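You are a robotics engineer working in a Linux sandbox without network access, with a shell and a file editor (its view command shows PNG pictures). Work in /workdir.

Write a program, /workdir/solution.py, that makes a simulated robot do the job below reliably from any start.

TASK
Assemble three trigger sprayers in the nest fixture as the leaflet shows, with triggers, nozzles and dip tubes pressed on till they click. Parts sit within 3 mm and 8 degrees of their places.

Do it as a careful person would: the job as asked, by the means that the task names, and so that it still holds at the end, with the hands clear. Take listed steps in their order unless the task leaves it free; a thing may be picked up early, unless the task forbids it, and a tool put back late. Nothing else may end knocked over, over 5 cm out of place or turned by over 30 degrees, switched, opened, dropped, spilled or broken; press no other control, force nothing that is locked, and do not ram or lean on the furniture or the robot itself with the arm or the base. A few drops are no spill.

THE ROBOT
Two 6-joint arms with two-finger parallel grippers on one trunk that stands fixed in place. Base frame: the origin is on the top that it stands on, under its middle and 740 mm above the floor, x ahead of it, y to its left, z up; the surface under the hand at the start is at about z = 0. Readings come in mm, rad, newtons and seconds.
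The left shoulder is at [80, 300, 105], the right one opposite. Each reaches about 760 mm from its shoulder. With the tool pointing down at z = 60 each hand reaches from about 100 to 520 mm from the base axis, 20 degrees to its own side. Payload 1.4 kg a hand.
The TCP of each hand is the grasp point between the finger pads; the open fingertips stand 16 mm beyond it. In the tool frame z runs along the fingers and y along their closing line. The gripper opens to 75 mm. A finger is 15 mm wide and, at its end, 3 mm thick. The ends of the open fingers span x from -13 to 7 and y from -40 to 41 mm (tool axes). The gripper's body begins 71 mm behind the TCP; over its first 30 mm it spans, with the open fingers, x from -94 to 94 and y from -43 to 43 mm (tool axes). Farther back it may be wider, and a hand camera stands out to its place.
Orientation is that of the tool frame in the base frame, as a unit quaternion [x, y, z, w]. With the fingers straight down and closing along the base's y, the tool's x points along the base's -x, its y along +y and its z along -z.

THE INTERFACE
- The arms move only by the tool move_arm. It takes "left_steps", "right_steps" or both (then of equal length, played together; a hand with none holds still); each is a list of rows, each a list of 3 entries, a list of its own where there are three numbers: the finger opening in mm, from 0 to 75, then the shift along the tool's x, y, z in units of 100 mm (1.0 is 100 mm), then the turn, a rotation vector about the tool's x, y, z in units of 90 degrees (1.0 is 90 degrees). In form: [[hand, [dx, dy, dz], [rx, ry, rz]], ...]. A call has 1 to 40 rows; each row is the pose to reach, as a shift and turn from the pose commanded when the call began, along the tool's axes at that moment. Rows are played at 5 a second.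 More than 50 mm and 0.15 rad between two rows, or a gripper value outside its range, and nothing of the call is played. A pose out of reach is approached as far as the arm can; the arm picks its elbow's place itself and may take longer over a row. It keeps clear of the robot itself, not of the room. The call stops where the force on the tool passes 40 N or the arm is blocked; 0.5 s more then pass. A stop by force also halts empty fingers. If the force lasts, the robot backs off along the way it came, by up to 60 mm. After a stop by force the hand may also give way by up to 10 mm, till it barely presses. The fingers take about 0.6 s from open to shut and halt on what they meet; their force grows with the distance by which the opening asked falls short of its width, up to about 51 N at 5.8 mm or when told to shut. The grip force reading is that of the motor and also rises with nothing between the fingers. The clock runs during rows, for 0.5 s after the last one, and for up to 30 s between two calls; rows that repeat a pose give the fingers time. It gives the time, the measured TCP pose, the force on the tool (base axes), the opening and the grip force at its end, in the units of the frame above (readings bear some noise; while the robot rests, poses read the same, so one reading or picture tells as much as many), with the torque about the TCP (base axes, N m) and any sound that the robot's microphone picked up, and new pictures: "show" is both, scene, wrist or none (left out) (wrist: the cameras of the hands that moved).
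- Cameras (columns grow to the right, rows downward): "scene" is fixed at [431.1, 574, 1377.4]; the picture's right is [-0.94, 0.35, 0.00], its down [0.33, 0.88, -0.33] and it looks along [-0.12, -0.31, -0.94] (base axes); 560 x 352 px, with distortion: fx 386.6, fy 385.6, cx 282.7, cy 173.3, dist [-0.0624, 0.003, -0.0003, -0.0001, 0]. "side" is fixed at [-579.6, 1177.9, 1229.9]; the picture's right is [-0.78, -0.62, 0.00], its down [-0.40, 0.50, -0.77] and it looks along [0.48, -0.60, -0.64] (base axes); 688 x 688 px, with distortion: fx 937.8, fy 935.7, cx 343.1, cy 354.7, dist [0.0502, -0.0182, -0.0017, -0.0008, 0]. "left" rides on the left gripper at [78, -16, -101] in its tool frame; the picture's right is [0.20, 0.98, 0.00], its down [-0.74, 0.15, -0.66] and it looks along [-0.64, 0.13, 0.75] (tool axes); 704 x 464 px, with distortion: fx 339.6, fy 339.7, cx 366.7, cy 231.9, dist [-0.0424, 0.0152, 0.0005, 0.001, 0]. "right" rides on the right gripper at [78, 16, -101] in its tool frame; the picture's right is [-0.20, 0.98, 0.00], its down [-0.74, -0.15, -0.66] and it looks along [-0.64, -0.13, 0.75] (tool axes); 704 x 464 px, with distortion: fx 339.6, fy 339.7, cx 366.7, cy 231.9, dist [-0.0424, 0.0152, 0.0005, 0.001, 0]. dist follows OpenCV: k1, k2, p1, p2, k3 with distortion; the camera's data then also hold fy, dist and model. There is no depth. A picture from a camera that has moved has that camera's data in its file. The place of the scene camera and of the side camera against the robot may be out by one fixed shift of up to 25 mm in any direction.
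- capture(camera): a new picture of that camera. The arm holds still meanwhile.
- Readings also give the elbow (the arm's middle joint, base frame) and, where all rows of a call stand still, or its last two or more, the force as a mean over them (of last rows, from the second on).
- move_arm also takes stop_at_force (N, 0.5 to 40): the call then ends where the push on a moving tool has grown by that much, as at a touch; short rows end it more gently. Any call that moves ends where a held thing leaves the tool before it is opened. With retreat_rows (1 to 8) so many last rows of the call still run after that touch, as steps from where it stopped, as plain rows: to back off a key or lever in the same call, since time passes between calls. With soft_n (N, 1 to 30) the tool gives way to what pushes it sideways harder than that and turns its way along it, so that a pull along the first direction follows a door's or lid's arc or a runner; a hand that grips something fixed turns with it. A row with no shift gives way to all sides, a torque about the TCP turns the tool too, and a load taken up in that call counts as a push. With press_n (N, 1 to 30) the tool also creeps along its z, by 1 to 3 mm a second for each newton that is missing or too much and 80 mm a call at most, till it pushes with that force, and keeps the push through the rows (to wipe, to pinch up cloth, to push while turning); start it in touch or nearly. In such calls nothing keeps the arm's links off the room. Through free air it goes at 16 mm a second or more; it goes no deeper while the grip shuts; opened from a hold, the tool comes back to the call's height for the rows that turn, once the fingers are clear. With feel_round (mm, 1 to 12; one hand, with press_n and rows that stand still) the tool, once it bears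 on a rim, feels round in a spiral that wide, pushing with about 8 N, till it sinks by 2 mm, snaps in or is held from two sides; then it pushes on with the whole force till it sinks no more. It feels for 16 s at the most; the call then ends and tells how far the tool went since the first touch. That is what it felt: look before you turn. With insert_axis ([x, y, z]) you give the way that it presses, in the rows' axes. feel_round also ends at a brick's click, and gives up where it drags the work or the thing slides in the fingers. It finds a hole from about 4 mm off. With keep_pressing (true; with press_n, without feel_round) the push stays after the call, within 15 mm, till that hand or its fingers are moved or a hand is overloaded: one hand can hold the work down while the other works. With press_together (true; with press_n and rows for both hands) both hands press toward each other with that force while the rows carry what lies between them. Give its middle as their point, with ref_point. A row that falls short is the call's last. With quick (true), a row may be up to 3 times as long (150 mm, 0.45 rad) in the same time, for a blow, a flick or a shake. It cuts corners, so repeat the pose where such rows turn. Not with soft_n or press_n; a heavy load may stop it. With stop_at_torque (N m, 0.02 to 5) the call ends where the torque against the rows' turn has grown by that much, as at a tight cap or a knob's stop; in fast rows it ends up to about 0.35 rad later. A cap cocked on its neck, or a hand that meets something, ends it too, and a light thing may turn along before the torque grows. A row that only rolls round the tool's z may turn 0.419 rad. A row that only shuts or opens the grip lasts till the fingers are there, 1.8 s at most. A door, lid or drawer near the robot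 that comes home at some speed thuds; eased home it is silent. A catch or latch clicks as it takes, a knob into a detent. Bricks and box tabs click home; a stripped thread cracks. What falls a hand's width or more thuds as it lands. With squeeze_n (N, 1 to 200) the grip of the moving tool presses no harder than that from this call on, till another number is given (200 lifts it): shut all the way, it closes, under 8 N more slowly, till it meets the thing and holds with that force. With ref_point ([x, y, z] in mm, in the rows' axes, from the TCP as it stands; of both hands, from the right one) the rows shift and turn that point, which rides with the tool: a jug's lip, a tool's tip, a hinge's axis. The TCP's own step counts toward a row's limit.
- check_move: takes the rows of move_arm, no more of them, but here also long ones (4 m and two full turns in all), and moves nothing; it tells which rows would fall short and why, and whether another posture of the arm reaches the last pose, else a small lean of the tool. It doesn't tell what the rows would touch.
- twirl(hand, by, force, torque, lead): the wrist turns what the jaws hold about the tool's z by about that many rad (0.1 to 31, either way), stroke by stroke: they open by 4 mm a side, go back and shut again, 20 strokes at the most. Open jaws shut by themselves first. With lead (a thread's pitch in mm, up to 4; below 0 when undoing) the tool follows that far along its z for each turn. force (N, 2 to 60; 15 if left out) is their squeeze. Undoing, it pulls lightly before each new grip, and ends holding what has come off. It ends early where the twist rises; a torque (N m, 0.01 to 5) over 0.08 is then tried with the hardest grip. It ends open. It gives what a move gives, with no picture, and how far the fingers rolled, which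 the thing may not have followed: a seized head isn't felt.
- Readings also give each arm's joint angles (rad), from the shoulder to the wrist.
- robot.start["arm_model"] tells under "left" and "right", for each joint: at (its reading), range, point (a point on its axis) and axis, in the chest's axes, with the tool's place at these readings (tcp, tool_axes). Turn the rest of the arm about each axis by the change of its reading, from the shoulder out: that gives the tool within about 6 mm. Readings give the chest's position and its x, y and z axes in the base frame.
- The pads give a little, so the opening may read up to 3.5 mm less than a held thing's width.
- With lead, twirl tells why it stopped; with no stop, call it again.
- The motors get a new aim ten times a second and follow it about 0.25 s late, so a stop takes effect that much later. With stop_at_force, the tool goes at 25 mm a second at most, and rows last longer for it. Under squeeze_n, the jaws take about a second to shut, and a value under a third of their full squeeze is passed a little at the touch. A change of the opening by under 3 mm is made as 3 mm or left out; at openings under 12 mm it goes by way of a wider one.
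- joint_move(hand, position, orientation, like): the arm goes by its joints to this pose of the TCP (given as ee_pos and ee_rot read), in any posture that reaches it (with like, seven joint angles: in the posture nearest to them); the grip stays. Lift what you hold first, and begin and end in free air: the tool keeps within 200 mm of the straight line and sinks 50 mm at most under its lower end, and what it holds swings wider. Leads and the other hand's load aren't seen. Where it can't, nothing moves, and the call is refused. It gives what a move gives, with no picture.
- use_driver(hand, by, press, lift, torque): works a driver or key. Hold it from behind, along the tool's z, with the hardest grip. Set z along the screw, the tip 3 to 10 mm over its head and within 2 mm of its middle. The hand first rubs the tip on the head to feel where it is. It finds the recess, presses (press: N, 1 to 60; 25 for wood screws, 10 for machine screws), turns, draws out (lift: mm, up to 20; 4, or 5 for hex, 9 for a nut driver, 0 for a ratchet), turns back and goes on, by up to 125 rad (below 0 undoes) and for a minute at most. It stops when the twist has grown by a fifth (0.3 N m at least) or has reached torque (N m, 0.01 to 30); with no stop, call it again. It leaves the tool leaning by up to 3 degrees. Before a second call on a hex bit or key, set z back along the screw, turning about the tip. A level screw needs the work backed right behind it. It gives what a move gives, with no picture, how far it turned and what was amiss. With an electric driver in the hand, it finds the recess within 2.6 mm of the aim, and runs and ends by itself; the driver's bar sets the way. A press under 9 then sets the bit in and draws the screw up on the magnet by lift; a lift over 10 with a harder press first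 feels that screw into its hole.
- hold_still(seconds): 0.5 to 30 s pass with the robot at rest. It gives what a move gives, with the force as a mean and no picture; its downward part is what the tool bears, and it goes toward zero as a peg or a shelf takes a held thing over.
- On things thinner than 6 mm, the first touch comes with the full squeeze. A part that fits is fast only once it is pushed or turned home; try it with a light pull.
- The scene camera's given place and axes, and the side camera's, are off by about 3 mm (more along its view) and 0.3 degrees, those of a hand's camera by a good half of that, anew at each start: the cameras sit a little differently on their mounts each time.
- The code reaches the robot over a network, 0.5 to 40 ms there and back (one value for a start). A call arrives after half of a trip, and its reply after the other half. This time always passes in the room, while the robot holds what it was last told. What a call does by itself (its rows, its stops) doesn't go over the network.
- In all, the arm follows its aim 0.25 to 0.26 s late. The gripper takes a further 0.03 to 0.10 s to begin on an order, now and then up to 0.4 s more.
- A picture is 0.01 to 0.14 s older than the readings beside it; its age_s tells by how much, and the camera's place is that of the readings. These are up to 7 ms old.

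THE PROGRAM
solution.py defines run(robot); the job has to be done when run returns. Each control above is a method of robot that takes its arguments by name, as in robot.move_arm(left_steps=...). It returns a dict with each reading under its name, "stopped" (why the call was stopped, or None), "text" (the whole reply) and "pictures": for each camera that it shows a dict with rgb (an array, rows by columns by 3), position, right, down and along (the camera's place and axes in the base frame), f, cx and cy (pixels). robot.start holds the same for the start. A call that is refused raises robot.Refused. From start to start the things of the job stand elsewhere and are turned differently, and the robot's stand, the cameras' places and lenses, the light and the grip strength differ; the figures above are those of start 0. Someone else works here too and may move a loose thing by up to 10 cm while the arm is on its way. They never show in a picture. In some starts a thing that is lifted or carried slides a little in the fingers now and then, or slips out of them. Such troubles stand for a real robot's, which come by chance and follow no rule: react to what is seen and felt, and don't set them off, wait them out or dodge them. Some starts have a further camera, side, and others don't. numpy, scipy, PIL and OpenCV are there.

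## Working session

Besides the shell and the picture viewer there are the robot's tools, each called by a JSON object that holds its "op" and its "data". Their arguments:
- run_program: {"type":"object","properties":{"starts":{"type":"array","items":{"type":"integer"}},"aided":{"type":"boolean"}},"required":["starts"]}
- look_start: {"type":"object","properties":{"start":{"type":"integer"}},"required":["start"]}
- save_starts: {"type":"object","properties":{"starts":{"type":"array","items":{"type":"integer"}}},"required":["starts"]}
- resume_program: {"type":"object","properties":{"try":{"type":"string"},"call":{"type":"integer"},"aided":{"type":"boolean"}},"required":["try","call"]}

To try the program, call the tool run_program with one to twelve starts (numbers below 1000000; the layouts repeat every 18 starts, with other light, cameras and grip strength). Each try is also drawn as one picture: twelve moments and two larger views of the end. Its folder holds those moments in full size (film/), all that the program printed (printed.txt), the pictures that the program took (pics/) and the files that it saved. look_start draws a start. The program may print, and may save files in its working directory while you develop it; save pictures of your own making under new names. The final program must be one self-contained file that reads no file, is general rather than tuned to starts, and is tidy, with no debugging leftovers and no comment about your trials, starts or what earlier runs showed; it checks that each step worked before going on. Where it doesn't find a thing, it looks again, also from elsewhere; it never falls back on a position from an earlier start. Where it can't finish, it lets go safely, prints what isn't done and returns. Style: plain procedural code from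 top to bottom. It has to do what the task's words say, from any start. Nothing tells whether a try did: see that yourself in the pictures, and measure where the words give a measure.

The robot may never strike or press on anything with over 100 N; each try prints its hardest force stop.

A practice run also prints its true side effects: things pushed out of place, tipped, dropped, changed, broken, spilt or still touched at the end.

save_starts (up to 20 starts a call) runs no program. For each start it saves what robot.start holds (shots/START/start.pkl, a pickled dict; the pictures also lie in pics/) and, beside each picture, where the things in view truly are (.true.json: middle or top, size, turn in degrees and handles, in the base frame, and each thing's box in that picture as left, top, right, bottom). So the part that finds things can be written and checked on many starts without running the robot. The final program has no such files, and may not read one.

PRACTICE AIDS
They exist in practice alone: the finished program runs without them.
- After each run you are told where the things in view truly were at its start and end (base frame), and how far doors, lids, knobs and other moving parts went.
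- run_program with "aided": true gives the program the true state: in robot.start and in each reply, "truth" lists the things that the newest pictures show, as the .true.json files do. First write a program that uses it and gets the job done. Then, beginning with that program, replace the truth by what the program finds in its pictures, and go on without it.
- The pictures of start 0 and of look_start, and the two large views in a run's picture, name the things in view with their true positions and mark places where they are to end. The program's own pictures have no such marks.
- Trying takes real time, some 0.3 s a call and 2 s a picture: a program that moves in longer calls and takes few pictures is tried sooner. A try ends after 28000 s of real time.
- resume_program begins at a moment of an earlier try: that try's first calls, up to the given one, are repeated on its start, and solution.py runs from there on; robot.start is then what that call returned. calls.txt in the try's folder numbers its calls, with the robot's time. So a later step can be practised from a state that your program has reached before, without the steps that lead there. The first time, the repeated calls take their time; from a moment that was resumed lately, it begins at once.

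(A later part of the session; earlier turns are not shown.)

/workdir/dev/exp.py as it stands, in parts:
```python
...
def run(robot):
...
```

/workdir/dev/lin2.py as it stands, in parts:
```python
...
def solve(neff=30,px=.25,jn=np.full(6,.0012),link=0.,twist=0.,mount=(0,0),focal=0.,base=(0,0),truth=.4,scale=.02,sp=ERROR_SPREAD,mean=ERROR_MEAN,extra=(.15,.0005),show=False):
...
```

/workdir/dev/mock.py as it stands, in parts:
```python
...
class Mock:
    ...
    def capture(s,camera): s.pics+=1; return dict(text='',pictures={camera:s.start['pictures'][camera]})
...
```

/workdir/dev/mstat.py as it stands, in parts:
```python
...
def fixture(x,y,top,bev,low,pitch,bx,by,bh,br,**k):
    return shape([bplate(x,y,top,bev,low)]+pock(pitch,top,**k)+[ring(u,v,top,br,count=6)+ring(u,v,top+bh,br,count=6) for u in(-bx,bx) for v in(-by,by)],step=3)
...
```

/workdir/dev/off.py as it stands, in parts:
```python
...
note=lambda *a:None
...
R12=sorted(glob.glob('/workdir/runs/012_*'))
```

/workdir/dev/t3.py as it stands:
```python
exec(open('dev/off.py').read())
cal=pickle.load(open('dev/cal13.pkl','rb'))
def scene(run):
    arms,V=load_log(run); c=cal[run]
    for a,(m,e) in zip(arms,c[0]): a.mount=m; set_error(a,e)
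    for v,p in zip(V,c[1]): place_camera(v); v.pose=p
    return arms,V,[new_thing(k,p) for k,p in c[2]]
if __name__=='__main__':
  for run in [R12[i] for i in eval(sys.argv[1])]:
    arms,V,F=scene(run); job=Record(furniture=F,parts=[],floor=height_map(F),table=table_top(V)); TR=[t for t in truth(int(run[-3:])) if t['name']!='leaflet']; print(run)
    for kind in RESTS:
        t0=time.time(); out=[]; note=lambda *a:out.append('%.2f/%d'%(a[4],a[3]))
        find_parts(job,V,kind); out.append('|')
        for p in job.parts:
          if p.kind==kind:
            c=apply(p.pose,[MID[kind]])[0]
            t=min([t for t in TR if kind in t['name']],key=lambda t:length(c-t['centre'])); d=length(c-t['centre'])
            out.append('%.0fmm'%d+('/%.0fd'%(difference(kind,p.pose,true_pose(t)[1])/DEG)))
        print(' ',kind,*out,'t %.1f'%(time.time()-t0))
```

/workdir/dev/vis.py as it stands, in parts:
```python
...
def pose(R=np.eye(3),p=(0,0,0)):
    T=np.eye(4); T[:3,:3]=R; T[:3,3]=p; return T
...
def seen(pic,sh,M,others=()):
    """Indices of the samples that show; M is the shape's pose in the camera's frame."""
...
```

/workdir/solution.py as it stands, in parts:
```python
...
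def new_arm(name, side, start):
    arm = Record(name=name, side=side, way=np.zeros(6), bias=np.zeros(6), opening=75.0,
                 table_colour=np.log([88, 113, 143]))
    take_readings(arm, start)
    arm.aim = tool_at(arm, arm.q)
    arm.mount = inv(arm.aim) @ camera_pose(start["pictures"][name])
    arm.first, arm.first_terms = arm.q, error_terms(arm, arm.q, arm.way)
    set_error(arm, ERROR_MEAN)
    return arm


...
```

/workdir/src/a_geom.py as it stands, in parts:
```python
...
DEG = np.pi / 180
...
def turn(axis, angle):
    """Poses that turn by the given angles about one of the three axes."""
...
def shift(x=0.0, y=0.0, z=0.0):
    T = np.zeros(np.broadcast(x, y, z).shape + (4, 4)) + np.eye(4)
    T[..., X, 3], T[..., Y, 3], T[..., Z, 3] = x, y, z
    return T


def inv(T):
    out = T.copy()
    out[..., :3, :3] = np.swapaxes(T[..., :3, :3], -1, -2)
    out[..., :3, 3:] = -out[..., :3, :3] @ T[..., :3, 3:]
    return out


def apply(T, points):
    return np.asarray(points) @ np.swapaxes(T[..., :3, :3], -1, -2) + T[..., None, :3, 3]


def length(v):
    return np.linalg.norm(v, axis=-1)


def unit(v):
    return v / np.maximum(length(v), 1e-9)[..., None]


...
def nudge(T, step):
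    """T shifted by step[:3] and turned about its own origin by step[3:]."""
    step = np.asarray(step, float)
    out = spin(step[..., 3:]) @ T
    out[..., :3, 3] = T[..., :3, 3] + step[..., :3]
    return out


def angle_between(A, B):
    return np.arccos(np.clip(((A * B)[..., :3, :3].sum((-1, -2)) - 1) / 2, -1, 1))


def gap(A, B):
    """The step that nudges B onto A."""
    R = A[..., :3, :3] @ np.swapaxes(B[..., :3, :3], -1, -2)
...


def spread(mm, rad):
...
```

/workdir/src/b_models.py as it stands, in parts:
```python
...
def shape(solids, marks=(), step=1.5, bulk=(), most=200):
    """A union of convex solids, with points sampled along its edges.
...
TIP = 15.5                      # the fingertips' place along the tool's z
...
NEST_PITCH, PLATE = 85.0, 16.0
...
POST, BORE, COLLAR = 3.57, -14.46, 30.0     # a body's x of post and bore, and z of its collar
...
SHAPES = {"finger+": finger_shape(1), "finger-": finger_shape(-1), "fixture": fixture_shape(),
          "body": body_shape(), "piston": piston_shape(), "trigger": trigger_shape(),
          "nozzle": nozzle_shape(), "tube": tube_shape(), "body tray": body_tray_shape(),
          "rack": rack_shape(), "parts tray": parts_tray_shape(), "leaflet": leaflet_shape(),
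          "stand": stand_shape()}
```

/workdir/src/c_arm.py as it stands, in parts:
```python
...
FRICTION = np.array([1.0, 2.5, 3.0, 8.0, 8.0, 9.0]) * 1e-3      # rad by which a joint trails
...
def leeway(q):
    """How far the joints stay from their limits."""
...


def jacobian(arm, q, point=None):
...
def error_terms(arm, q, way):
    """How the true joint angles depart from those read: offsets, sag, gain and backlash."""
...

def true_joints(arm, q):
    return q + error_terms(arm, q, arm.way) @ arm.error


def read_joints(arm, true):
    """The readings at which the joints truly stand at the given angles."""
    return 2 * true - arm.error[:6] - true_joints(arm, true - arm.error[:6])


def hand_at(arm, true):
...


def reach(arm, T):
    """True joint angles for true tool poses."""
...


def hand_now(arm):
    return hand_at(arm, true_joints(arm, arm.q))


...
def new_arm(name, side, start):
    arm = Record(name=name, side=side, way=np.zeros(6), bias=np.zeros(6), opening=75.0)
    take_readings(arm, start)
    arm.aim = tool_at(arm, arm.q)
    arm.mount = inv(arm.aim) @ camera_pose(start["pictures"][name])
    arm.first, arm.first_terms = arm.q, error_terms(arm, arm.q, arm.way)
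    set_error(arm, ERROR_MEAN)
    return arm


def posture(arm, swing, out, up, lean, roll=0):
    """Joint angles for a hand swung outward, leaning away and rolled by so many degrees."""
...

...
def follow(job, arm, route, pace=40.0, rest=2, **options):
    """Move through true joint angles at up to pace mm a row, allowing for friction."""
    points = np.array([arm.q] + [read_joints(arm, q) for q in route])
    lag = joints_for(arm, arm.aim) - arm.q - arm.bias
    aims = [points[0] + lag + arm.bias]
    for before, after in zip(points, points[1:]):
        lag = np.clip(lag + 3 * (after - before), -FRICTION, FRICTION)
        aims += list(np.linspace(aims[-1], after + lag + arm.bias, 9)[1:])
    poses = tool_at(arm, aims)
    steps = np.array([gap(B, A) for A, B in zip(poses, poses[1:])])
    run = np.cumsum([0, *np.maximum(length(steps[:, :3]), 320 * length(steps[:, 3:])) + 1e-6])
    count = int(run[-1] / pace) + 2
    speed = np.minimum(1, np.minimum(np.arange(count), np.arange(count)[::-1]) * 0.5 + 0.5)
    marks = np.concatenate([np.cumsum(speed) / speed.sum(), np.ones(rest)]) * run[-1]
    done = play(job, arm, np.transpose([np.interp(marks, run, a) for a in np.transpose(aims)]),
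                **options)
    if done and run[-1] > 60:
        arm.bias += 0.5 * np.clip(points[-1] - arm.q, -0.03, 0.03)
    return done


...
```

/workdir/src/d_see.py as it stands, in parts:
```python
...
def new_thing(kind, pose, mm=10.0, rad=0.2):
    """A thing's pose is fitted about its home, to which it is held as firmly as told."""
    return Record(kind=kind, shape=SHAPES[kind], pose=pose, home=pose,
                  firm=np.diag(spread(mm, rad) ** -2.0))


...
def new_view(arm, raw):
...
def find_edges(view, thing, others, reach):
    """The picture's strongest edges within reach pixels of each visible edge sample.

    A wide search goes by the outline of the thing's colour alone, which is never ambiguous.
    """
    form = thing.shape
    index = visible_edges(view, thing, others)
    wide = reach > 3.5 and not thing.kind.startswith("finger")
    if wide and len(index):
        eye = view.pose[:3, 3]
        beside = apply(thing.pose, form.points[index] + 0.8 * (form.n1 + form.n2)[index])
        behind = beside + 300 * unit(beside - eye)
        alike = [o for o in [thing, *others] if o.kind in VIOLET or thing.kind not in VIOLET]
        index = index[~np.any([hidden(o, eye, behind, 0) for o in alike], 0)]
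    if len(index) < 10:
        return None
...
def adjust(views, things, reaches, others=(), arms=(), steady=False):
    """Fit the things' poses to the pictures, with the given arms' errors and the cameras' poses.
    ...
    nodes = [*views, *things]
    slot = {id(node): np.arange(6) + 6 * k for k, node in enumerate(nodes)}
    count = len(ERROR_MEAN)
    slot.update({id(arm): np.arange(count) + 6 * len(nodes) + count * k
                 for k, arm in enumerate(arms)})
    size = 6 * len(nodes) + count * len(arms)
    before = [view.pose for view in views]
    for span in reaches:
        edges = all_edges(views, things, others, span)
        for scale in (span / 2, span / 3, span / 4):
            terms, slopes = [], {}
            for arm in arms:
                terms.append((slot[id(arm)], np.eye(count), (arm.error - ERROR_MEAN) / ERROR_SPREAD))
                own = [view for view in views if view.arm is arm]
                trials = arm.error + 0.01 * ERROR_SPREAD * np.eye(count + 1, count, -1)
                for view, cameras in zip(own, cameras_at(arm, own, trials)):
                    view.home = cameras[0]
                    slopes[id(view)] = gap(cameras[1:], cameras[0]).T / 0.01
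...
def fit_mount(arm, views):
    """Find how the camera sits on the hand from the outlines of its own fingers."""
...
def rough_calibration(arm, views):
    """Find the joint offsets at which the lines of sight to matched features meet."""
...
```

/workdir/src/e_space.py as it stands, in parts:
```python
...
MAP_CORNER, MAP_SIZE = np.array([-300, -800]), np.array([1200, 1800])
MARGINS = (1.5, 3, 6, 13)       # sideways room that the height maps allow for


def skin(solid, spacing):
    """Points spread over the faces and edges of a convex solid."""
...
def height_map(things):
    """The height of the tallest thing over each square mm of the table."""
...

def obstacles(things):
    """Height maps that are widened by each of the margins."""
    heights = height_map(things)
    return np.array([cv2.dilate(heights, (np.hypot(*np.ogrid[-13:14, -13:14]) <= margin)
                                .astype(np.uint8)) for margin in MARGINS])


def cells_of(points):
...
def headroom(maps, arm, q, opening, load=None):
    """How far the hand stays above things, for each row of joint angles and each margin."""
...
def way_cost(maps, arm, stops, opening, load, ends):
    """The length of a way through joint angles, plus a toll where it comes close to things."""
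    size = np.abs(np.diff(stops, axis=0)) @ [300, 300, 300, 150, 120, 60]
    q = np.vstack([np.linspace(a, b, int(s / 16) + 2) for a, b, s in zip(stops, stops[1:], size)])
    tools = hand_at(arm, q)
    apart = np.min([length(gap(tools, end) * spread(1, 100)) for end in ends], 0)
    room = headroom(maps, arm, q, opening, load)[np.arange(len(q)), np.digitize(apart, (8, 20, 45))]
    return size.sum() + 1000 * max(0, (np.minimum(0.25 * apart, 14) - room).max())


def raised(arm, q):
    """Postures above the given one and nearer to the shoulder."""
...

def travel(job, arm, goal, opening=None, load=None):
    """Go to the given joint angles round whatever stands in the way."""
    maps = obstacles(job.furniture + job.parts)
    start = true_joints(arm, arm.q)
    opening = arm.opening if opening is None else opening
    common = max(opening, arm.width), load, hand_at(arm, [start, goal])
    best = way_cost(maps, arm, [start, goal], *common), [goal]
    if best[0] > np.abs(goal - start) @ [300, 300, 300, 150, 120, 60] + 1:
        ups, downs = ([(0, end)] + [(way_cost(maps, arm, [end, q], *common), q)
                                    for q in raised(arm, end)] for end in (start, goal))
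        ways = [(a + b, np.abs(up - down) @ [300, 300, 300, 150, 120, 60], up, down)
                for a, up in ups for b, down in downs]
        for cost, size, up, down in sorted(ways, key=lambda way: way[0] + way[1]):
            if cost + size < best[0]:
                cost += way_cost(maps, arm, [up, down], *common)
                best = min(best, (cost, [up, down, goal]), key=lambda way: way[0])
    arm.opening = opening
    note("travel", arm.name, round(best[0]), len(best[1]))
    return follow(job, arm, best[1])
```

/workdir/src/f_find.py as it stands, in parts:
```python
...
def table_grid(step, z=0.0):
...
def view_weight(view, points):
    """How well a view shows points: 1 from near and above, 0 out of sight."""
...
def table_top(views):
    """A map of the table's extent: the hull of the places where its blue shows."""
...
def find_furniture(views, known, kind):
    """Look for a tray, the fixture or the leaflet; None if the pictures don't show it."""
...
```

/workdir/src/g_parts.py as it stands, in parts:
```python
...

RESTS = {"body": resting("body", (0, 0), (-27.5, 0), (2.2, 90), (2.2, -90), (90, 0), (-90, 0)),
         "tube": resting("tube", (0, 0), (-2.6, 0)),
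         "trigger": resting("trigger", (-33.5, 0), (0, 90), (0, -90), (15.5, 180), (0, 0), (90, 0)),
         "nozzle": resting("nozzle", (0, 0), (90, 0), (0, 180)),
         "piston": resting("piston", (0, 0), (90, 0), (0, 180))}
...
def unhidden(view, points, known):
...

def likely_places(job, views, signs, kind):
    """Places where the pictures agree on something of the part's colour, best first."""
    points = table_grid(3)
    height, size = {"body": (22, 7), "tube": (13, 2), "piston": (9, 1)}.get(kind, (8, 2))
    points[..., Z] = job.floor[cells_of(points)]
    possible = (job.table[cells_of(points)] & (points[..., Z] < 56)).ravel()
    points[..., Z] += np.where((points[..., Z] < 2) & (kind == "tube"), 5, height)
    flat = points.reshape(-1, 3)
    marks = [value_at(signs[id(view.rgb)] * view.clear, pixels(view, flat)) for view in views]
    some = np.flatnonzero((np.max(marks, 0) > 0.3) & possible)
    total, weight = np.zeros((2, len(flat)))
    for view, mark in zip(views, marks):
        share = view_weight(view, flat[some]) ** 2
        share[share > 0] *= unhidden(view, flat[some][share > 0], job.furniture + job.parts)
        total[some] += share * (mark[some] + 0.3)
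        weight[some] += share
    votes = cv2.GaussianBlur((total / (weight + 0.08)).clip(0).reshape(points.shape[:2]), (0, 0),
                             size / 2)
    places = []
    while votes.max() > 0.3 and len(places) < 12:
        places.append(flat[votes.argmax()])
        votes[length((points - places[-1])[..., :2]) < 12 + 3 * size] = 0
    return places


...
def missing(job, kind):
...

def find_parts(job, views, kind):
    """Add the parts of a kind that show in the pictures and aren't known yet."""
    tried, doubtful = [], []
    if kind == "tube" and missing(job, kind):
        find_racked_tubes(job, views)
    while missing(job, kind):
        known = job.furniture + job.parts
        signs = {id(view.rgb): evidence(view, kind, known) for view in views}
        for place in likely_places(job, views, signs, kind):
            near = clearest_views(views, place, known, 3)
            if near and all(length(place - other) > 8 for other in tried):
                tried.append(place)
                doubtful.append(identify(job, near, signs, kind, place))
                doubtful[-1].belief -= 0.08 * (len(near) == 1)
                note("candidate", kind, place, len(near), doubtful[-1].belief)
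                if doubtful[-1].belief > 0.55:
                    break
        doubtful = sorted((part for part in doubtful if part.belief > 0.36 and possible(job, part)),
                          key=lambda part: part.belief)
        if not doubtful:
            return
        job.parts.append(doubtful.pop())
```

```bash
cd /workdir && python3 - <<'E'
s=open('src/d_see.py').read()
s=s.replace('''    return Record(kind=kind, shape=SHAPES[kind], pose=pose, home=pose,
                  firm=np.diag(spread(mm, rad) ** -2.0))''','''    return Record(kind=kind, shape=SHAPES[kind], pose=pose, home=pose, nest=None, level=False,
                  firm=np.diag(spread(mm, rad) ** -2.0), by_colour="finger" not in kind)''')
s=s.replace('''wide = reach > 3.5 and not thing.kind.startswith("finger")''','''wide = reach > 3.5 and thing.by_colour''')
import re
# the name reach belongs to the arm's function
s=re.sub(r'\breaches\b','scopes',s); s=re.sub(r'\breach\b','scope',s)
s=s.replace("for span in scopes:","for scope in scopes:").replace("others, span)","others, scope)").replace("(span / 2, span / 3, span / 4)","(scope / 2, scope / 3, scope / 4)")
open('src/d_see.py','w').write(s)

s=open('src/c_arm.py').read()
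s=s.replace('''def true_joints(arm, q):
    return q + error_terms(arm, q, arm.way) @ arm.error


def read_joints(arm, true):
    """The readings at which the joints truly stand at the given angles."""
    return 2 * true - arm.error[:6] - true_joints(arm, true - arm.error[:6])
''','''def true_joints(arm):
    return arm.q + error_terms(arm, arm.q, arm.way) @ arm.error


def read_joints(arm, true, way):
    """The readings at which the joints truly stand at the given angles."""
    return true - error_terms(arm, true - arm.error[:6], way) @ arm.error
''').replace("true_joints(arm, arm.q)","true_joints(arm)")
s=s.replace('''    points = np.array([arm.q] + [read_joints(arm, q) for q in route])
''','''    points, way = [arm.q], arm.way
    for before, after in zip([true_joints(arm), *route], route):
        moving = np.abs(after - before) > 0.0004
        way = np.where(moving, np.sign(after - before), way)
        points.append(np.where(moving, read_joints(arm, after, way), points[-1]))
''')
s=s.replace('''        lag = np.clip(lag + 3 * (after - before), -FRICTION, FRICTION)
''','''        lag = np.where(after == before, lag, np.clip(lag + 3 * (after - before), -FRICTION, FRICTION))
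''')
s=s.replace('''opening=75.0)
''','''opening=75.0,
                 parked=False, load=None)
''',1)
s+='''
def glide(job, arm, T, pace=15.0, **options):
    """Move the hand to a pose in a straight line."""
    now = hand_now(arm)
    step = gap(T, now)
    shares = np.linspace(0, 1, int(length(step[:3]) / 12) + 2)[1:]
    route = reach(arm, nudge(now, shares[:, None] * step))
    return leeway(route).min() > -0.05 and follow(job, arm, route, pace, **options)


def settle(job, arm, T, point, within=0.35):
    """Bring a point of the hand to where the pose has it, by the three stiff joints alone."""
    for _ in range(4):
        q, now = true_joints(arm), apply(hand_now(arm), [point])[0]
        miss = apply(T, [point])[0] - now
        note("settle", miss)
        if length(miss) < within:
            return
        J = jacobian(arm, q, apply(inv(arm.base), [now])[0])
        step = np.linalg.solve(J[:3, :3], miss * min(1, 6 / length(miss)))
        follow(job, arm, [q + [*step, 0, 0, 0]], rest=0)
        arm.bias[:3] += 0.5 * np.clip(step - (true_joints(arm) - q)[:3], -0.003, 0.003)

'''
open('src/c_arm.py','w').write(s)

s=open('src/e_space.py').read()
a=s.index("def travel(")
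s=s[:a]+'''def travel(job, arm, goal, opening=None):
    """Go to the given joint angles round whatever stands in the way, with the other arm parked."""
    for other in job.arms:
        if other is not arm:
            park(job, other)
    maps = obstacles(job)
    start = true_joints(arm)
    arm.opening = arm.opening if opening is None else opening
    load = arm.load and apply(arm.load.held, arm.load.shape.points[::8])
    common = max(arm.opening, arm.width), load, hand_at(arm, [start, goal])
    best = way_cost(maps, arm, [start, goal], *common), [goal]
    if best[0] > np.abs(goal - start) @ LEVERS + 1:
        ups, downs = ([(0, end)] + [(way_cost(maps, arm, [end, q], *common), q)
                                    for q in raised(arm, end)] for end in (start, goal))
        ways = [(a + b, np.abs(up - down) @ LEVERS, up, down) for a, up in ups for b, down in downs]
        for cost, size, up, down in sorted(ways, key=lambda way: way[0] + way[1]):
            if cost + size < best[0]:
                cost += way_cost(maps, arm, [up, down], *common)
                best = min(best, (cost, [up, down, goal]), key=lambda way: way[0])
    note("travel", arm.name, round(best[0]), len(best[1]))
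    arm.parked = False
    return follow(job, arm, best[1])


def park(job, arm):
    if not arm.parked:
        arm.parked = True
        travel(job, arm, posture(arm, *PARKED))
        arm.parked = True

'''
s=s.replace("[300, 300, 300, 150, 120, 60]","LEVERS")
s=s.replace('''allow for
''','''allow for
LEVERS = np.array([300, 300, 300, 150, 120, 60])    # about how far each joint moves the hand
PARKED = (65, 230, 165, 10)
''',1)
s=s.replace('''def obstacles(things):
    """Height maps that are widened by each of the margins."""
    heights = height_map(things)
''','''def obstacles(job, without=None):
    """Height maps of all that is known, widened by each of the margins."""
    heights = np.maximum(job.floor, height_map([p for p in job.parts if p is not without]))
''')
open('src/e_space.py','w').write(s)

s=open('src/g_parts.py').read()
s=s.replace("(0, 0), (-27.5, 0)","(0, 0), (-27.3, 0)")
s=s.replace("def likely_places(job, views, signs, kind):","def likely_places(job, views, signs, kind, fresh):").replace("np.max(marks, 0) > 0.3","np.max(marks[-fresh:], 0) > 0.3")
s=s.replace("likely_places(job, views, signs, kind):\n            near","likely_places(job, views, signs, kind, fresh):\n            near")
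s=s.replace('''def find_parts(job, views, kind):
    """Add the parts of a kind that show in the pictures and aren't known yet."""''','''def find_parts(job, views, kind, fresh=0):
    """Add the unknown parts of a kind that show in the views, or in the last fresh ones."""''')
open('src/g_parts.py','w').write(s)
E
cat > src/h_survey.py <<'E'


# ---------------------------------------------------------------- looking round

SWEEP = ([(swing, 260, 135, 0, 0, 75) for swing in (50, 20, -10, -35, -60)]
         + [(swing, 270, 150, 8, roll, opening) for swing, roll, opening in
            ((-55, -50, 45), (-30, 50, 45), (-15, -70, 15), (10, 70, 15), (35, -50, 30))])
OUTLOOKS = [(swing, out, up, lean, roll) for swing in range(-90, 131, 20)
            for out, up, lean in ((150, 130, -20), (190, 135, -25), (200, 160, 0), (280, 110, -12),
                                  (330, 135, 3), (400, 115, 5), (470, 125, 18), (520, 120, 28))
            for roll in (-100, -50, 0, 50, 100)]
FURNITURE = ("leaflet", "parts tray", "fixture", "rack", "body tray")


def look(job, arm):
    return new_view(arm, job.robot.capture(camera=arm.name)["pictures"][arm.name])


def search_area(job, place, size):
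    """Points over the table, each with a wish to see it that fades with its distance from place."""
    points = table_grid(20).reshape(-1, 3)
    points[:, Z] = job.floor[cells_of(points)] + 8.0
    shoulder = np.hypot(points[:, X] - 60, np.abs(points[:, Y]) - 300)
    points = points[(points[:, Z] < 64) & (shoulder < 680) & (shoulder > 70)]
    return Record(points=points, wish=1 / (1 + (length(points - place) / size) ** 4))


def mark_seen(job, area, view):
    weight = view_weight(view, area.points) * unhidden(view, area.points, job.furniture + job.parts)
    area.wish *= 1 - np.clip(1.6 * weight, 0, 0.85)


def look_further(job, area):
    """Take the picture that shows most of what is still to be seen."""
    maps = np.maximum(obstacles(job), 80)
    options = []
    for arm in job.arms:
        q = np.array([posture(arm, *outlook) for outlook in OUTLOOKS])
        q = q[leeway(q - arm.error[:6]) > 0.08]
        for goal in q[headroom(maps, arm, q, 75)[:, -1] > 5]:
            view = Record(**{**vars(arm.sample), "pose": hand_at(arm, goal) @ arm.mount})
            shown = np.clip(1.6 * view_weight(view, area.points), 0, 0.85)
            way = np.abs(goal - arm.q) @ LEVERS + 600 * arm.parked
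            options.append((shown @ area.wish / (3000 + way), arm, goal, shown))
    _, arm, goal, shown = max(options, key=lambda option: option[0])
    area.wish *= 1 - 0.4 * shown
    travel(job, arm, goal, 75)
    view = look(job, arm)
    mark_seen(job, area, view)
    return view


def take_stock(job, views, fresh):
    """Find what isn't known yet, and calibrate the arms on all that is."""
    count = len(job.furniture)
    for kind in FURNITURE:
        if all(thing.kind != kind for thing in job.furniture):
            job.furniture += filter(None, [find_furniture(views, job.furniture, kind)])
    fixed = [thing for thing in job.furniture if thing.kind in FURNITURE[1:]]
    scopes = (14, 9, 6, 3.5, 2.5, 2) if len(job.furniture) > count else (6, 3.5, 2)
    adjust(views, fixed + job.parts, scopes, job.furniture, job.arms)
    if len(job.furniture) > count:
        leaflet = [thing for thing in job.furniture if thing.kind == "leaflet"]
        adjust(views, leaflet, (14, 8, 5), job.furniture, steady=True)
    job.floor, job.table = height_map(job.furniture), table_top(views)
    for kind in RESTS:
        find_parts(job, views, kind, fresh)
    adjust(views, fixed + job.parts, (3.5, 2.5, 2), job.furniture, job.arms)
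    job.floor = height_map(job.furniture)


def survey(job):
    """Sweep both cameras over the table, then look further until everything is found."""
    for arm in job.arms:
        follow(job, arm, [posture(arm, 0, 260, 150, 5), posture(arm, *PARKED)], rest=0)
        arm.parked = True
    views = []
    for arm in job.arms:
        own = []
        for *outlook, opening in SWEEP:
            travel(job, arm, posture(arm, *outlook), opening)
            own.append(look(job, arm))
        fit_mount(arm, own[::2])
        rough_calibration(arm, own)
        arm.sample = own[0]
        views += own
    take_stock(job, views, len(views))
    area = search_area(job, (250, 150, 0), 520)
    for view in views:
        mark_seen(job, area, view)
    for _ in range(6):
        note("stock", [t.kind for t in job.furniture], [missing(job, kind) for kind in RESTS])
        if len(job.furniture) > len(FURNITURE) and not any(missing(job, kind) for kind in RESTS):
            break
        views += [look_further(job, area) for _ in range(4)]
        take_stock(job, views, 4)


def search(job, kind, place, views=()):
    """Look for the missing parts of a kind, near the given place first."""
    views, area = list(views), search_area(job, place, 130)
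    for view in views:
        mark_seen(job, area, view)
    for _ in range(20):
        if views:
            find_parts(job, views, kind, 1)
        if not missing(job, kind):
            return
        views.append(look_further(job, area))
E
cat > src/i_plan.py <<'E'


# ---------------------------------------------------------------- planning

def grip_family(centre, width, angles, depth, toll=0.0, axes=np.eye(4)):
    """Grips that close along the axes' y and lean by the angles about it, either way round.

    The fingertips reach depth beyond the centre.
    """
    poses = shift(*centre) @ axes @ turn(Y, np.pi - np.array(angles) * DEG) @ shift(z=depth - TIP)
    return [(pose @ turn(Z, flip), width, toll) for pose in poses for flip in (0, np.pi)]


def grip_table(*families):
    poses, widths, tolls = map(np.array, zip(*sum(families, [])))
    return Record(poses=poses, widths=widths, tolls=tolls)


ROUND = np.arange(-175, 180, 10)
ACROSS = ROUND[np.abs(np.sin(ROUND * DEG)) > 0.5]
ACROSS_DEPTH = (3.7 - 6 * np.abs(np.cos(ACROSS * DEG))) / np.abs(np.sin(ACROSS * DEG))
GRIPS = {
    "body": grip_table(
        grip_family((-4, 0, 27), 27, ROUND, 5), grip_family((3, 0, 28), 27, ROUND, 4, 1),
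        grip_family((-10.5, 0, 27), 63, ROUND, 4, 3, turn(Z, np.pi / 2))),
    "piston": grip_table(
        grip_family((0, 0, 17.5), 9.6, range(-30, 51, 10), 2.5),
        grip_family((0, 0, 10), 9.6, ACROSS, ACROSS_DEPTH, 3)),
    "trigger": grip_table(
        grip_family((0, 0, 6.5), 16.7, ROUND - 2, 3.5),
        grip_family((0, 0, 8), 16.7, ROUND - 2, 2, 2),
        grip_family((0, 0, 6.1), 12.3, ROUND, 3, 3, turn(X, np.pi / 2))),
    "nozzle": grip_table(
        grip_family((0, 0, 8), 17, ROUND, 4.5), grip_family((0, 0, 8), 17, ROUND, 2.3, 1)),
    "tube": grip_table(
        grip_family((-14.6, 0, 0), 11.8, (38, 42, 46), 0.6),
        grip_family((-14.1, 0, 0), 11.8, range(-30, 31, 10), 2, 3))}
SYMMETRY = {"piston": turn(Z, np.arange(24) * 15 * DEG), "nozzle": turn(Z, np.arange(4) * 90 * DEG)}

SEATS = {       # a part's pose on the body, the way in, and from how far off it is guided
    "body": Record(pose=np.eye(4), way=(0, 0, -1), entry=19),
    "piston": Record(pose=shift(BORE, 0, 37), way=(0, 0, -1), entry=12.2),
    "trigger": Record(pose=shift(POST, 0, 46.9), way=(0, 0, -1), entry=23.4),
    "nozzle": Record(pose=shift(POST, 0, 59.3), way=(0, 0, -1), entry=11),
    "tube": Record(pose=shift(-33.3, 0, COLLAR), way=(1, 0, 0), entry=8.7)}
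PLAY = 10                       # how much wider than a part the fingers open
TRANSFER = 12.0                 # the cost of setting a part down and taking it anew


def seated(job, kind, nest):
    return next((part for part in job.parts if part.kind == kind and part.nest == nest), None)


def seat_pose(job, kind, nest):
    if kind == "body":
        return job.fixture.pose @ shift(4.6, (nest - 1) * NEST_PITCH, PLATE)
    return seated(job, "body", nest).pose @ SEATS[kind].pose


def way_out(tools):
    """Up, as far as that is along the faces of the fingers."""
    closing = tools[..., :3, Y]
    return unit([0, 0, 1] - closing * closing[..., Z:])


def moved(T, by):
    return shift(*np.moveaxis(by, -1, 0)) @ T


def hand_costs(maps, arm, tools, openings, clearances):
    """How awkward each hand pose is; infinite where it can't be had or be left by a clearance."""
    q = reach(arm, tools)
    slack = np.min([leeway(reach(arm, moved(tools, by)) - arm.error[:6])
                    for by in [np.zeros(3), *clearances]], 0)
    costs = np.full(len(tools), np.inf)
    usable = np.flatnonzero((slack > 0.04) & (np.abs(tools[:, Z, Y]) < 0.7))
    for some in np.array_split(usable, len(usable) // 400 + 1) if len(usable) else ():
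        room = np.min([headroom(maps, arm, q[some], np.minimum(opening[some], 75))
                       for opening in openings], 0)
        lean = np.hypot(np.pi - q[some, 1:4].sum(1) - 12 * DEG, q[some, 4] - np.pi / 2)
        costs[some] = (np.where(room[:, 0] < 0.6, np.inf, (room[:, 1:] < 0.6) @ [4, 1.5, 0.5])
                       + 20 * np.maximum(0.2 - slack[some], 0) + (lean / (25 * DEG)) ** 2
                       + (q[some, 5] / 2) ** 2)
    return costs


def pick_costs(maps, arm, kind, poses, exact=False):
    """The cost of each grip on a part at each of the poses."""
    grips = GRIPS[kind]
    tools = poses[:, None] @ grips.poses
    costs = np.full(tools.shape[:2], np.inf)
    down = tools[..., Z, Z] < -0.55
    widths = np.broadcast_to(grips.widths, down.shape)[down]
    costs[down] = hand_costs(maps, arm, tools[down], [widths + PLAY, widths][:1 + exact],
                             [30 * way_out(tools[down])])
    return costs + grips.tolls


def seat_costs(job, maps, arm, kind, nests, grips):
    """The poses in which a part may sit, and the cost of each grip at each of them."""
    poses = np.array([seat_pose(job, kind, nest) @ SYMMETRY.get(kind, [np.eye(4)]) for nest in nests])
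    out = -job.fixture.pose[:3, :3] @ SEATS[kind].way
    tools = (moved(poses, out * (3 if kind == "tube" else 0.5))[:, :, None] @ grips.poses)
    widths = np.broadcast_to(grips.widths, tools.shape[:3]).ravel()
    costs = hand_costs(maps, arm, tools.reshape(-1, 4, 4), [widths + PLAY, widths],
                       [out * (SEATS[kind].entry + 12), np.array([0, 0, 25])])
    return poses, costs.reshape(tools.shape[:3]) + np.where(grips.tolls < 3, 0, np.inf)


def free_spots(job, maps, kind):
    """Places on the table with room round them for setting a part down."""
    free = (job.table & (maps[0] == 0)).astype(np.uint8)
    points = table_grid(10).reshape(-1, 3)
    room = cv2.distanceTransform(free, cv2.DIST_L2, 5)[cells_of(points)]
    room -= SHAPES[kind].radius
    scores = np.where(room > 15, np.minimum(room, 70) - 0.15 * length(points - [210, 0, 0]), -999)
    spots = []
    while len(spots) < 10 and scores.max() > -999:
        spots.append(points[scores.argmax()])
        scores[length(points - spots[-1]) < 90] = -999
    return np.reshape(spots, (-1, 3))


def tilt_tolls(held, planned):
    """The cost of letting go of a part held by one grip where another was planned."""
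    tips = [apply(T, [(0, 0, TIP - 3)])[..., 0, :] for T in (held, planned)]
    return 3 * (angle_between(held, planned) / (10 * DEG)) ** 3 + (length(tips[0] - tips[1]) / 3) ** 2


def plan_moves(job, part, nests):
    """The cheapest way to get a part to a nest, by way of the table if need be.

    It gives the arm and grip to take it with and, unless it then goes straight to its
    seat, the pose of the hand for setting it down.
    """
    kind, grips, maps = part.kind, GRIPS[part.kind], obstacles(job, part)
    alike = SYMMETRY.get(kind, np.eye(4)[None])
    take = np.array([pick_costs(maps, arm, kind, part.pose @ alike, True) for arm in job.arms])
    for arm, tool in job.failures:
        tried = length(gap(part.pose @ alike[:, None] @ grips.poses, tool) / spread(15, 0.3))
        take[int(arm is job.arms[1])] += 6 * np.exp(-tried ** 2)
    direct = np.array([seat_costs(job, maps, arm, kind, nests, grips)[1].min((0, 1))
                       for arm in job.arms])
    onward, places, costs = direct, np.zeros((0, 4, 4)), np.zeros((2, 0, len(grips.poses)))
    for rests in (RESTS[kind][:1], RESTS[kind][1:]):
        if (take + onward[:, None]).min() < 2 * TRANSFER + 4 * TRANSFER * (len(places) > 0):
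            break
        yaws = turn(Z, np.arange(0, 360, 22.5) * DEG)
        more = (shift(*free_spots(job, maps, kind).T)[:, None, None] @ (
            rests[:, None] @ yaws if kind == "piston" and not len(places) else yaws @ rests[:, None]))
        more = more.reshape(-1, 4, 4)
        places = np.vstack([places, more])
        costs = np.hstack([costs, [pick_costs(maps, arm, kind, more) for arm in job.arms]])
        tilts = tilt_tolls(grips.poses[:, None], grips.poses)
        for _ in range(4):
            left = (costs + onward[:, None]).min((0, 2))
            if kind in SYMMETRY:
                same = left.reshape(-1, 16, 1) if kind == "piston" else left.reshape(-1, 4, 4)
                upright = np.abs(places[::16, Z, Z]) > 0.9
                same[upright] = same[upright].min(1, keepdims=True)
            put = costs + left[:, None] + TRANSFER
            onward = np.minimum(direct, (put.min(1)[:, None] + tilts).min(2))
    total = take + onward[:, None]
    side, k, g = np.unravel_index(total.argmin(), total.shape)
    plan = Record(part=part, cost=total.min(), arm=job.arms[side], alike=alike[k],
                  grip=grips.poses[g], width=grips.widths[g], put=None)
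    if onward[side, g] < direct[side, g]:
        place, h = np.unravel_index((put[side] + tilts[g]).argmin(), put[side].shape)
        plan.put = Record(part=places[place], tool=places[place] @ grips.poses[h])
    return plan
E
cat > dev/t6.py <<'E'
"""plans on the surveyed scenes"""
__name__='x'
exec(open('dev/t3.py').read())
def scene_job(run):
    f='/tmp/job%s.pkl'%run[-3:]
    if not os.path.exists(f):
        arms,V,F=scene(run); job=Record(furniture=F,parts=[],floor=height_map(F),table=table_top(V),arms=arms,failures=[])
        for kind in RESTS: find_parts(job,V,kind)
        pickle.dump(job,open(f,'wb'))
    job=pickle.load(open(f,'rb')); job.fixture=[t for t in job.furniture if t.kind=='fixture'][0]; return job
def rehearse(job):
    for kind in SEATS:
        out=[]; t0=time.time()
        for it in range(12):
            nests=[n for n in range(3) if not seated(job,kind,n) and (kind=='body' or seated(job,'body',n))]; loose=[p for p in job.parts if p.kind==kind and p.nest is None]
            if not loose or not nests: break
            plan=min([plan_moves(job,p,nests) for p in loose],key=lambda p:p.cost); p=plan.part
            if plan.cost>1e6: out.append('NOPLAN %s'%[q.pose[:3,3].round() for q in loose]); break
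            T=p.pose@plan.alike@plan.grip; lean=lambda T:'%d'%np.degrees(np.arcsin(-T[2,0]))
            if plan.put: p.pose=plan.put.part; out.append('%s%.0f(%s>%s@%d,%d)'%(plan.arm.name[0],plan.cost,lean(T),lean(plan.put.tool),*p.pose[:2,3]))
            else:
                poses,c=seat_costs(job,obstacles(job,p),plan.arm,kind,nests,grip_table([(plan.grip,plan.width,0)])); i,j,_=np.unravel_index(c.argmin(),c.shape)
                p.nest=nests[i]; p.pose=poses[i,j]; out.append('%s%.0f(%s>%s N%d)'%(plan.arm.name[0].upper(),plan.cost,lean(T),lean(p.pose@plan.grip),p.nest))
        print(' ',kind,*out,'t%.0f'%(time.time()-t0))
for i in eval(sys.argv[1]):
    job=scene_job(R12[i]); print(R12[i][-3:],job.fixture.pose[:2,3]); rehearse(job)
E
export OMP_NUM_THREADS=1; python3 dev/t6.py "0,1,2,3,4" > /tmp/o1 2>&1 & python3 dev/t6.py "5,6,7,8,9" > /tmp/o2 2>&1; wait; cat /tmp/o1 /tmp/o2
```

```text
126 [426.3   98.82]
  body L0(15>15 N2) L2(32>5 N1) l13(14>15@80,-99) R1(15>15 N0) t1
  piston L2(30>30 N2) L2(29>30 N1) R3(29>30 N0) t1
  trigger L8(46>13 N2) L8(46>13 N1) r24(-6>26@140,-84) L7(23>23 N0) t2
  nozzle L2(14>15 N2) L2(15>15 N1) L3(25>25 N0) t1
  tube L6(38>38 N2) L7(38>38 N1) L11(38>38 N0) t0
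127 [376.5  101.02]
  body L0(15>15 N2) l12(14>15@120,-39) R0(15>15 N0) t1
  piston L2(30>30 N2) R2(30>30 N0) t1
  trigger L12(36>3 N2) l21(3>3@167,-12) R8(46>13 N0) t2
  nozzle R2(14>15 N0) L2(4>5 N2) t0
  tube L7(38>38 N0) l24(9>9@238,91) L5(42>42 N2) t1
129 [376.63 149.87]
  body L1(15>15 N2) L1(15>15 N1) L3(32>5 N0) t0
  piston L2(30>30 N2) L2(30>30 N1) L2(32>30 N0) t1
  trigger L9(46>13 N2) L10(36>3 N1) l20(16>16@283,66) L8(36>3 N0) t1
  nozzle L2(14>15 N2) L4(14>15 N1) L6(34>35 N0) t1
  tube L11(38>38 N2) L11(38>38 N1) l26(9>9@170,30) L6(42>42 N0) t1
131 [426.54 300.41]
  body L6(-4>-4 N1) l17(17>35@139,-120) L2(5>5 N2) NOPLAN [array([560., 546.,   6.])] t5
  piston L1(30>30 N1) L2(30>30 N2) t1
  trigger L5(36>3 N1) l19(26>-6@42,-127) L6(36>3 N2) t2
  nozzle L2(14>15 N1) L3(24>25 N2) t0
  tube L7(38>38 N2) L12(42>42 N1) t0
132 [426.95 200.26]
  body L0(15>15 N2) L1(15>15 N1) l15(15>15@130,30) R2(35>35 N0) t1
  piston L2(30>30 N2) L2(30>30 N1) L2(30>30 N0) t1
  trigger L6(36>3 N2) r16(13>13@140,-69) L4(46>13 N1) r19(3>3@140,-69) L4(46>13 N0) t2
  nozzle L2(14>15 N2) L2(14>15 N1) L4(34>35 N0) t0
  tube L6(37>38 N2) L7(37>38 N1) L9(46>46 N0) t0
137 [426.48 200.46]
  body L1(15>14 N2) r13(14>15@130,-100) L0(15>14 N1) l14(4>4@169,164) L1(15>14 N0) t2
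  piston L1(30>29 N2) L2(30>29 N1) R3(29>29 N0) t1
  trigger L6(36>2 N2) r17(6>6@217,-287) L4(46>12 N1) r17(6>6@313,-293) L4(46>12 N0) t2
  nozzle L2(15>14 N2) L2(15>14 N1) L4(35>34 N0) t1
  tube L7(41>41 N2) L7(42>41 N1) L8(42>41 N0) t0
138 [426.73  50.12]
  body R0(14>15 N0) L1(15>15 N2) l13(4>4@110,70) R1(25>25 N1) t1
  piston L2(29>30 N2) R2(30>30 N0) R2(30>30 N1) t1
  trigger R8(46>13 N0) l20(16>16@197,-37) L8(36>3 N2) r24(6>6@293,-43) L8(46>13 N1) t2
  nozzle L2(15>15 N2) L2(14>15 N1) R2(14>15 N0) t1
  tube L6(37>38 N2) L7(37>38 N1) L7(37>38 N0) t0
139 [426.55 150.1 ]
  body R1(25>24 N0) L5(-4>-5 N2) l18(-24>-24@200,129) L0(15>14 N1) t1
  piston L2(30>29 N2) L2(30>29 N1) L2(32>29 N0) t1
  trigger r20(3>3@120,-29) L7(36>2 N2) r20(6>6@217,-337) L8(46>12 N1) r21(16>16@217,-337) L8(46>12 N0) t3
  nozzle L2(15>14 N2) L2(14>14 N1) R4(35>34 N0) t1
  tube L6(38>37 N1) L7(37>37 N0) L7(41>41 N2) t0
140 [426.62  99.81]
  body L0(15>15 N2) L1(15>15 N1) l13(14>15@150,-19) R1(25>25 N0) t1
  piston L2(29>30 N2) L2(30>30 N1) R2(29>30 N0) t1
  trigger L8(46>13 N2) L9(46>13 N1) l20(26>-6@250,149) L7(23>23 N0) t2
  nozzle L2(14>15 N2) L3(15>15 N1) R3(24>25 N0) t1
  tube L6(38>38 N2) L7(38>38 N1) L8(42>42 N0) t0
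143 [426.71 149.91]
  body L0(15>15 N2) L1(15>15 N1) l14(-2>24@115,89) R1(25>25 N0) t1
  piston L2(29>30 N2) L2(30>30 N1) R2(30>30 N0) t1
  trigger l20(6>6@297,202) L7(36>3 N2) r21(6>6@217,-337) L8(46>13 N1) r21(16>16@217,-337) L8(46>13 N0) t3
  nozzle L2(15>15 N2) L2(14>15 N1) L3(24>25 N0) t1
  tube L6(37>38 N2) L7(37>38 N1) L7(37>38 N0) t0
```

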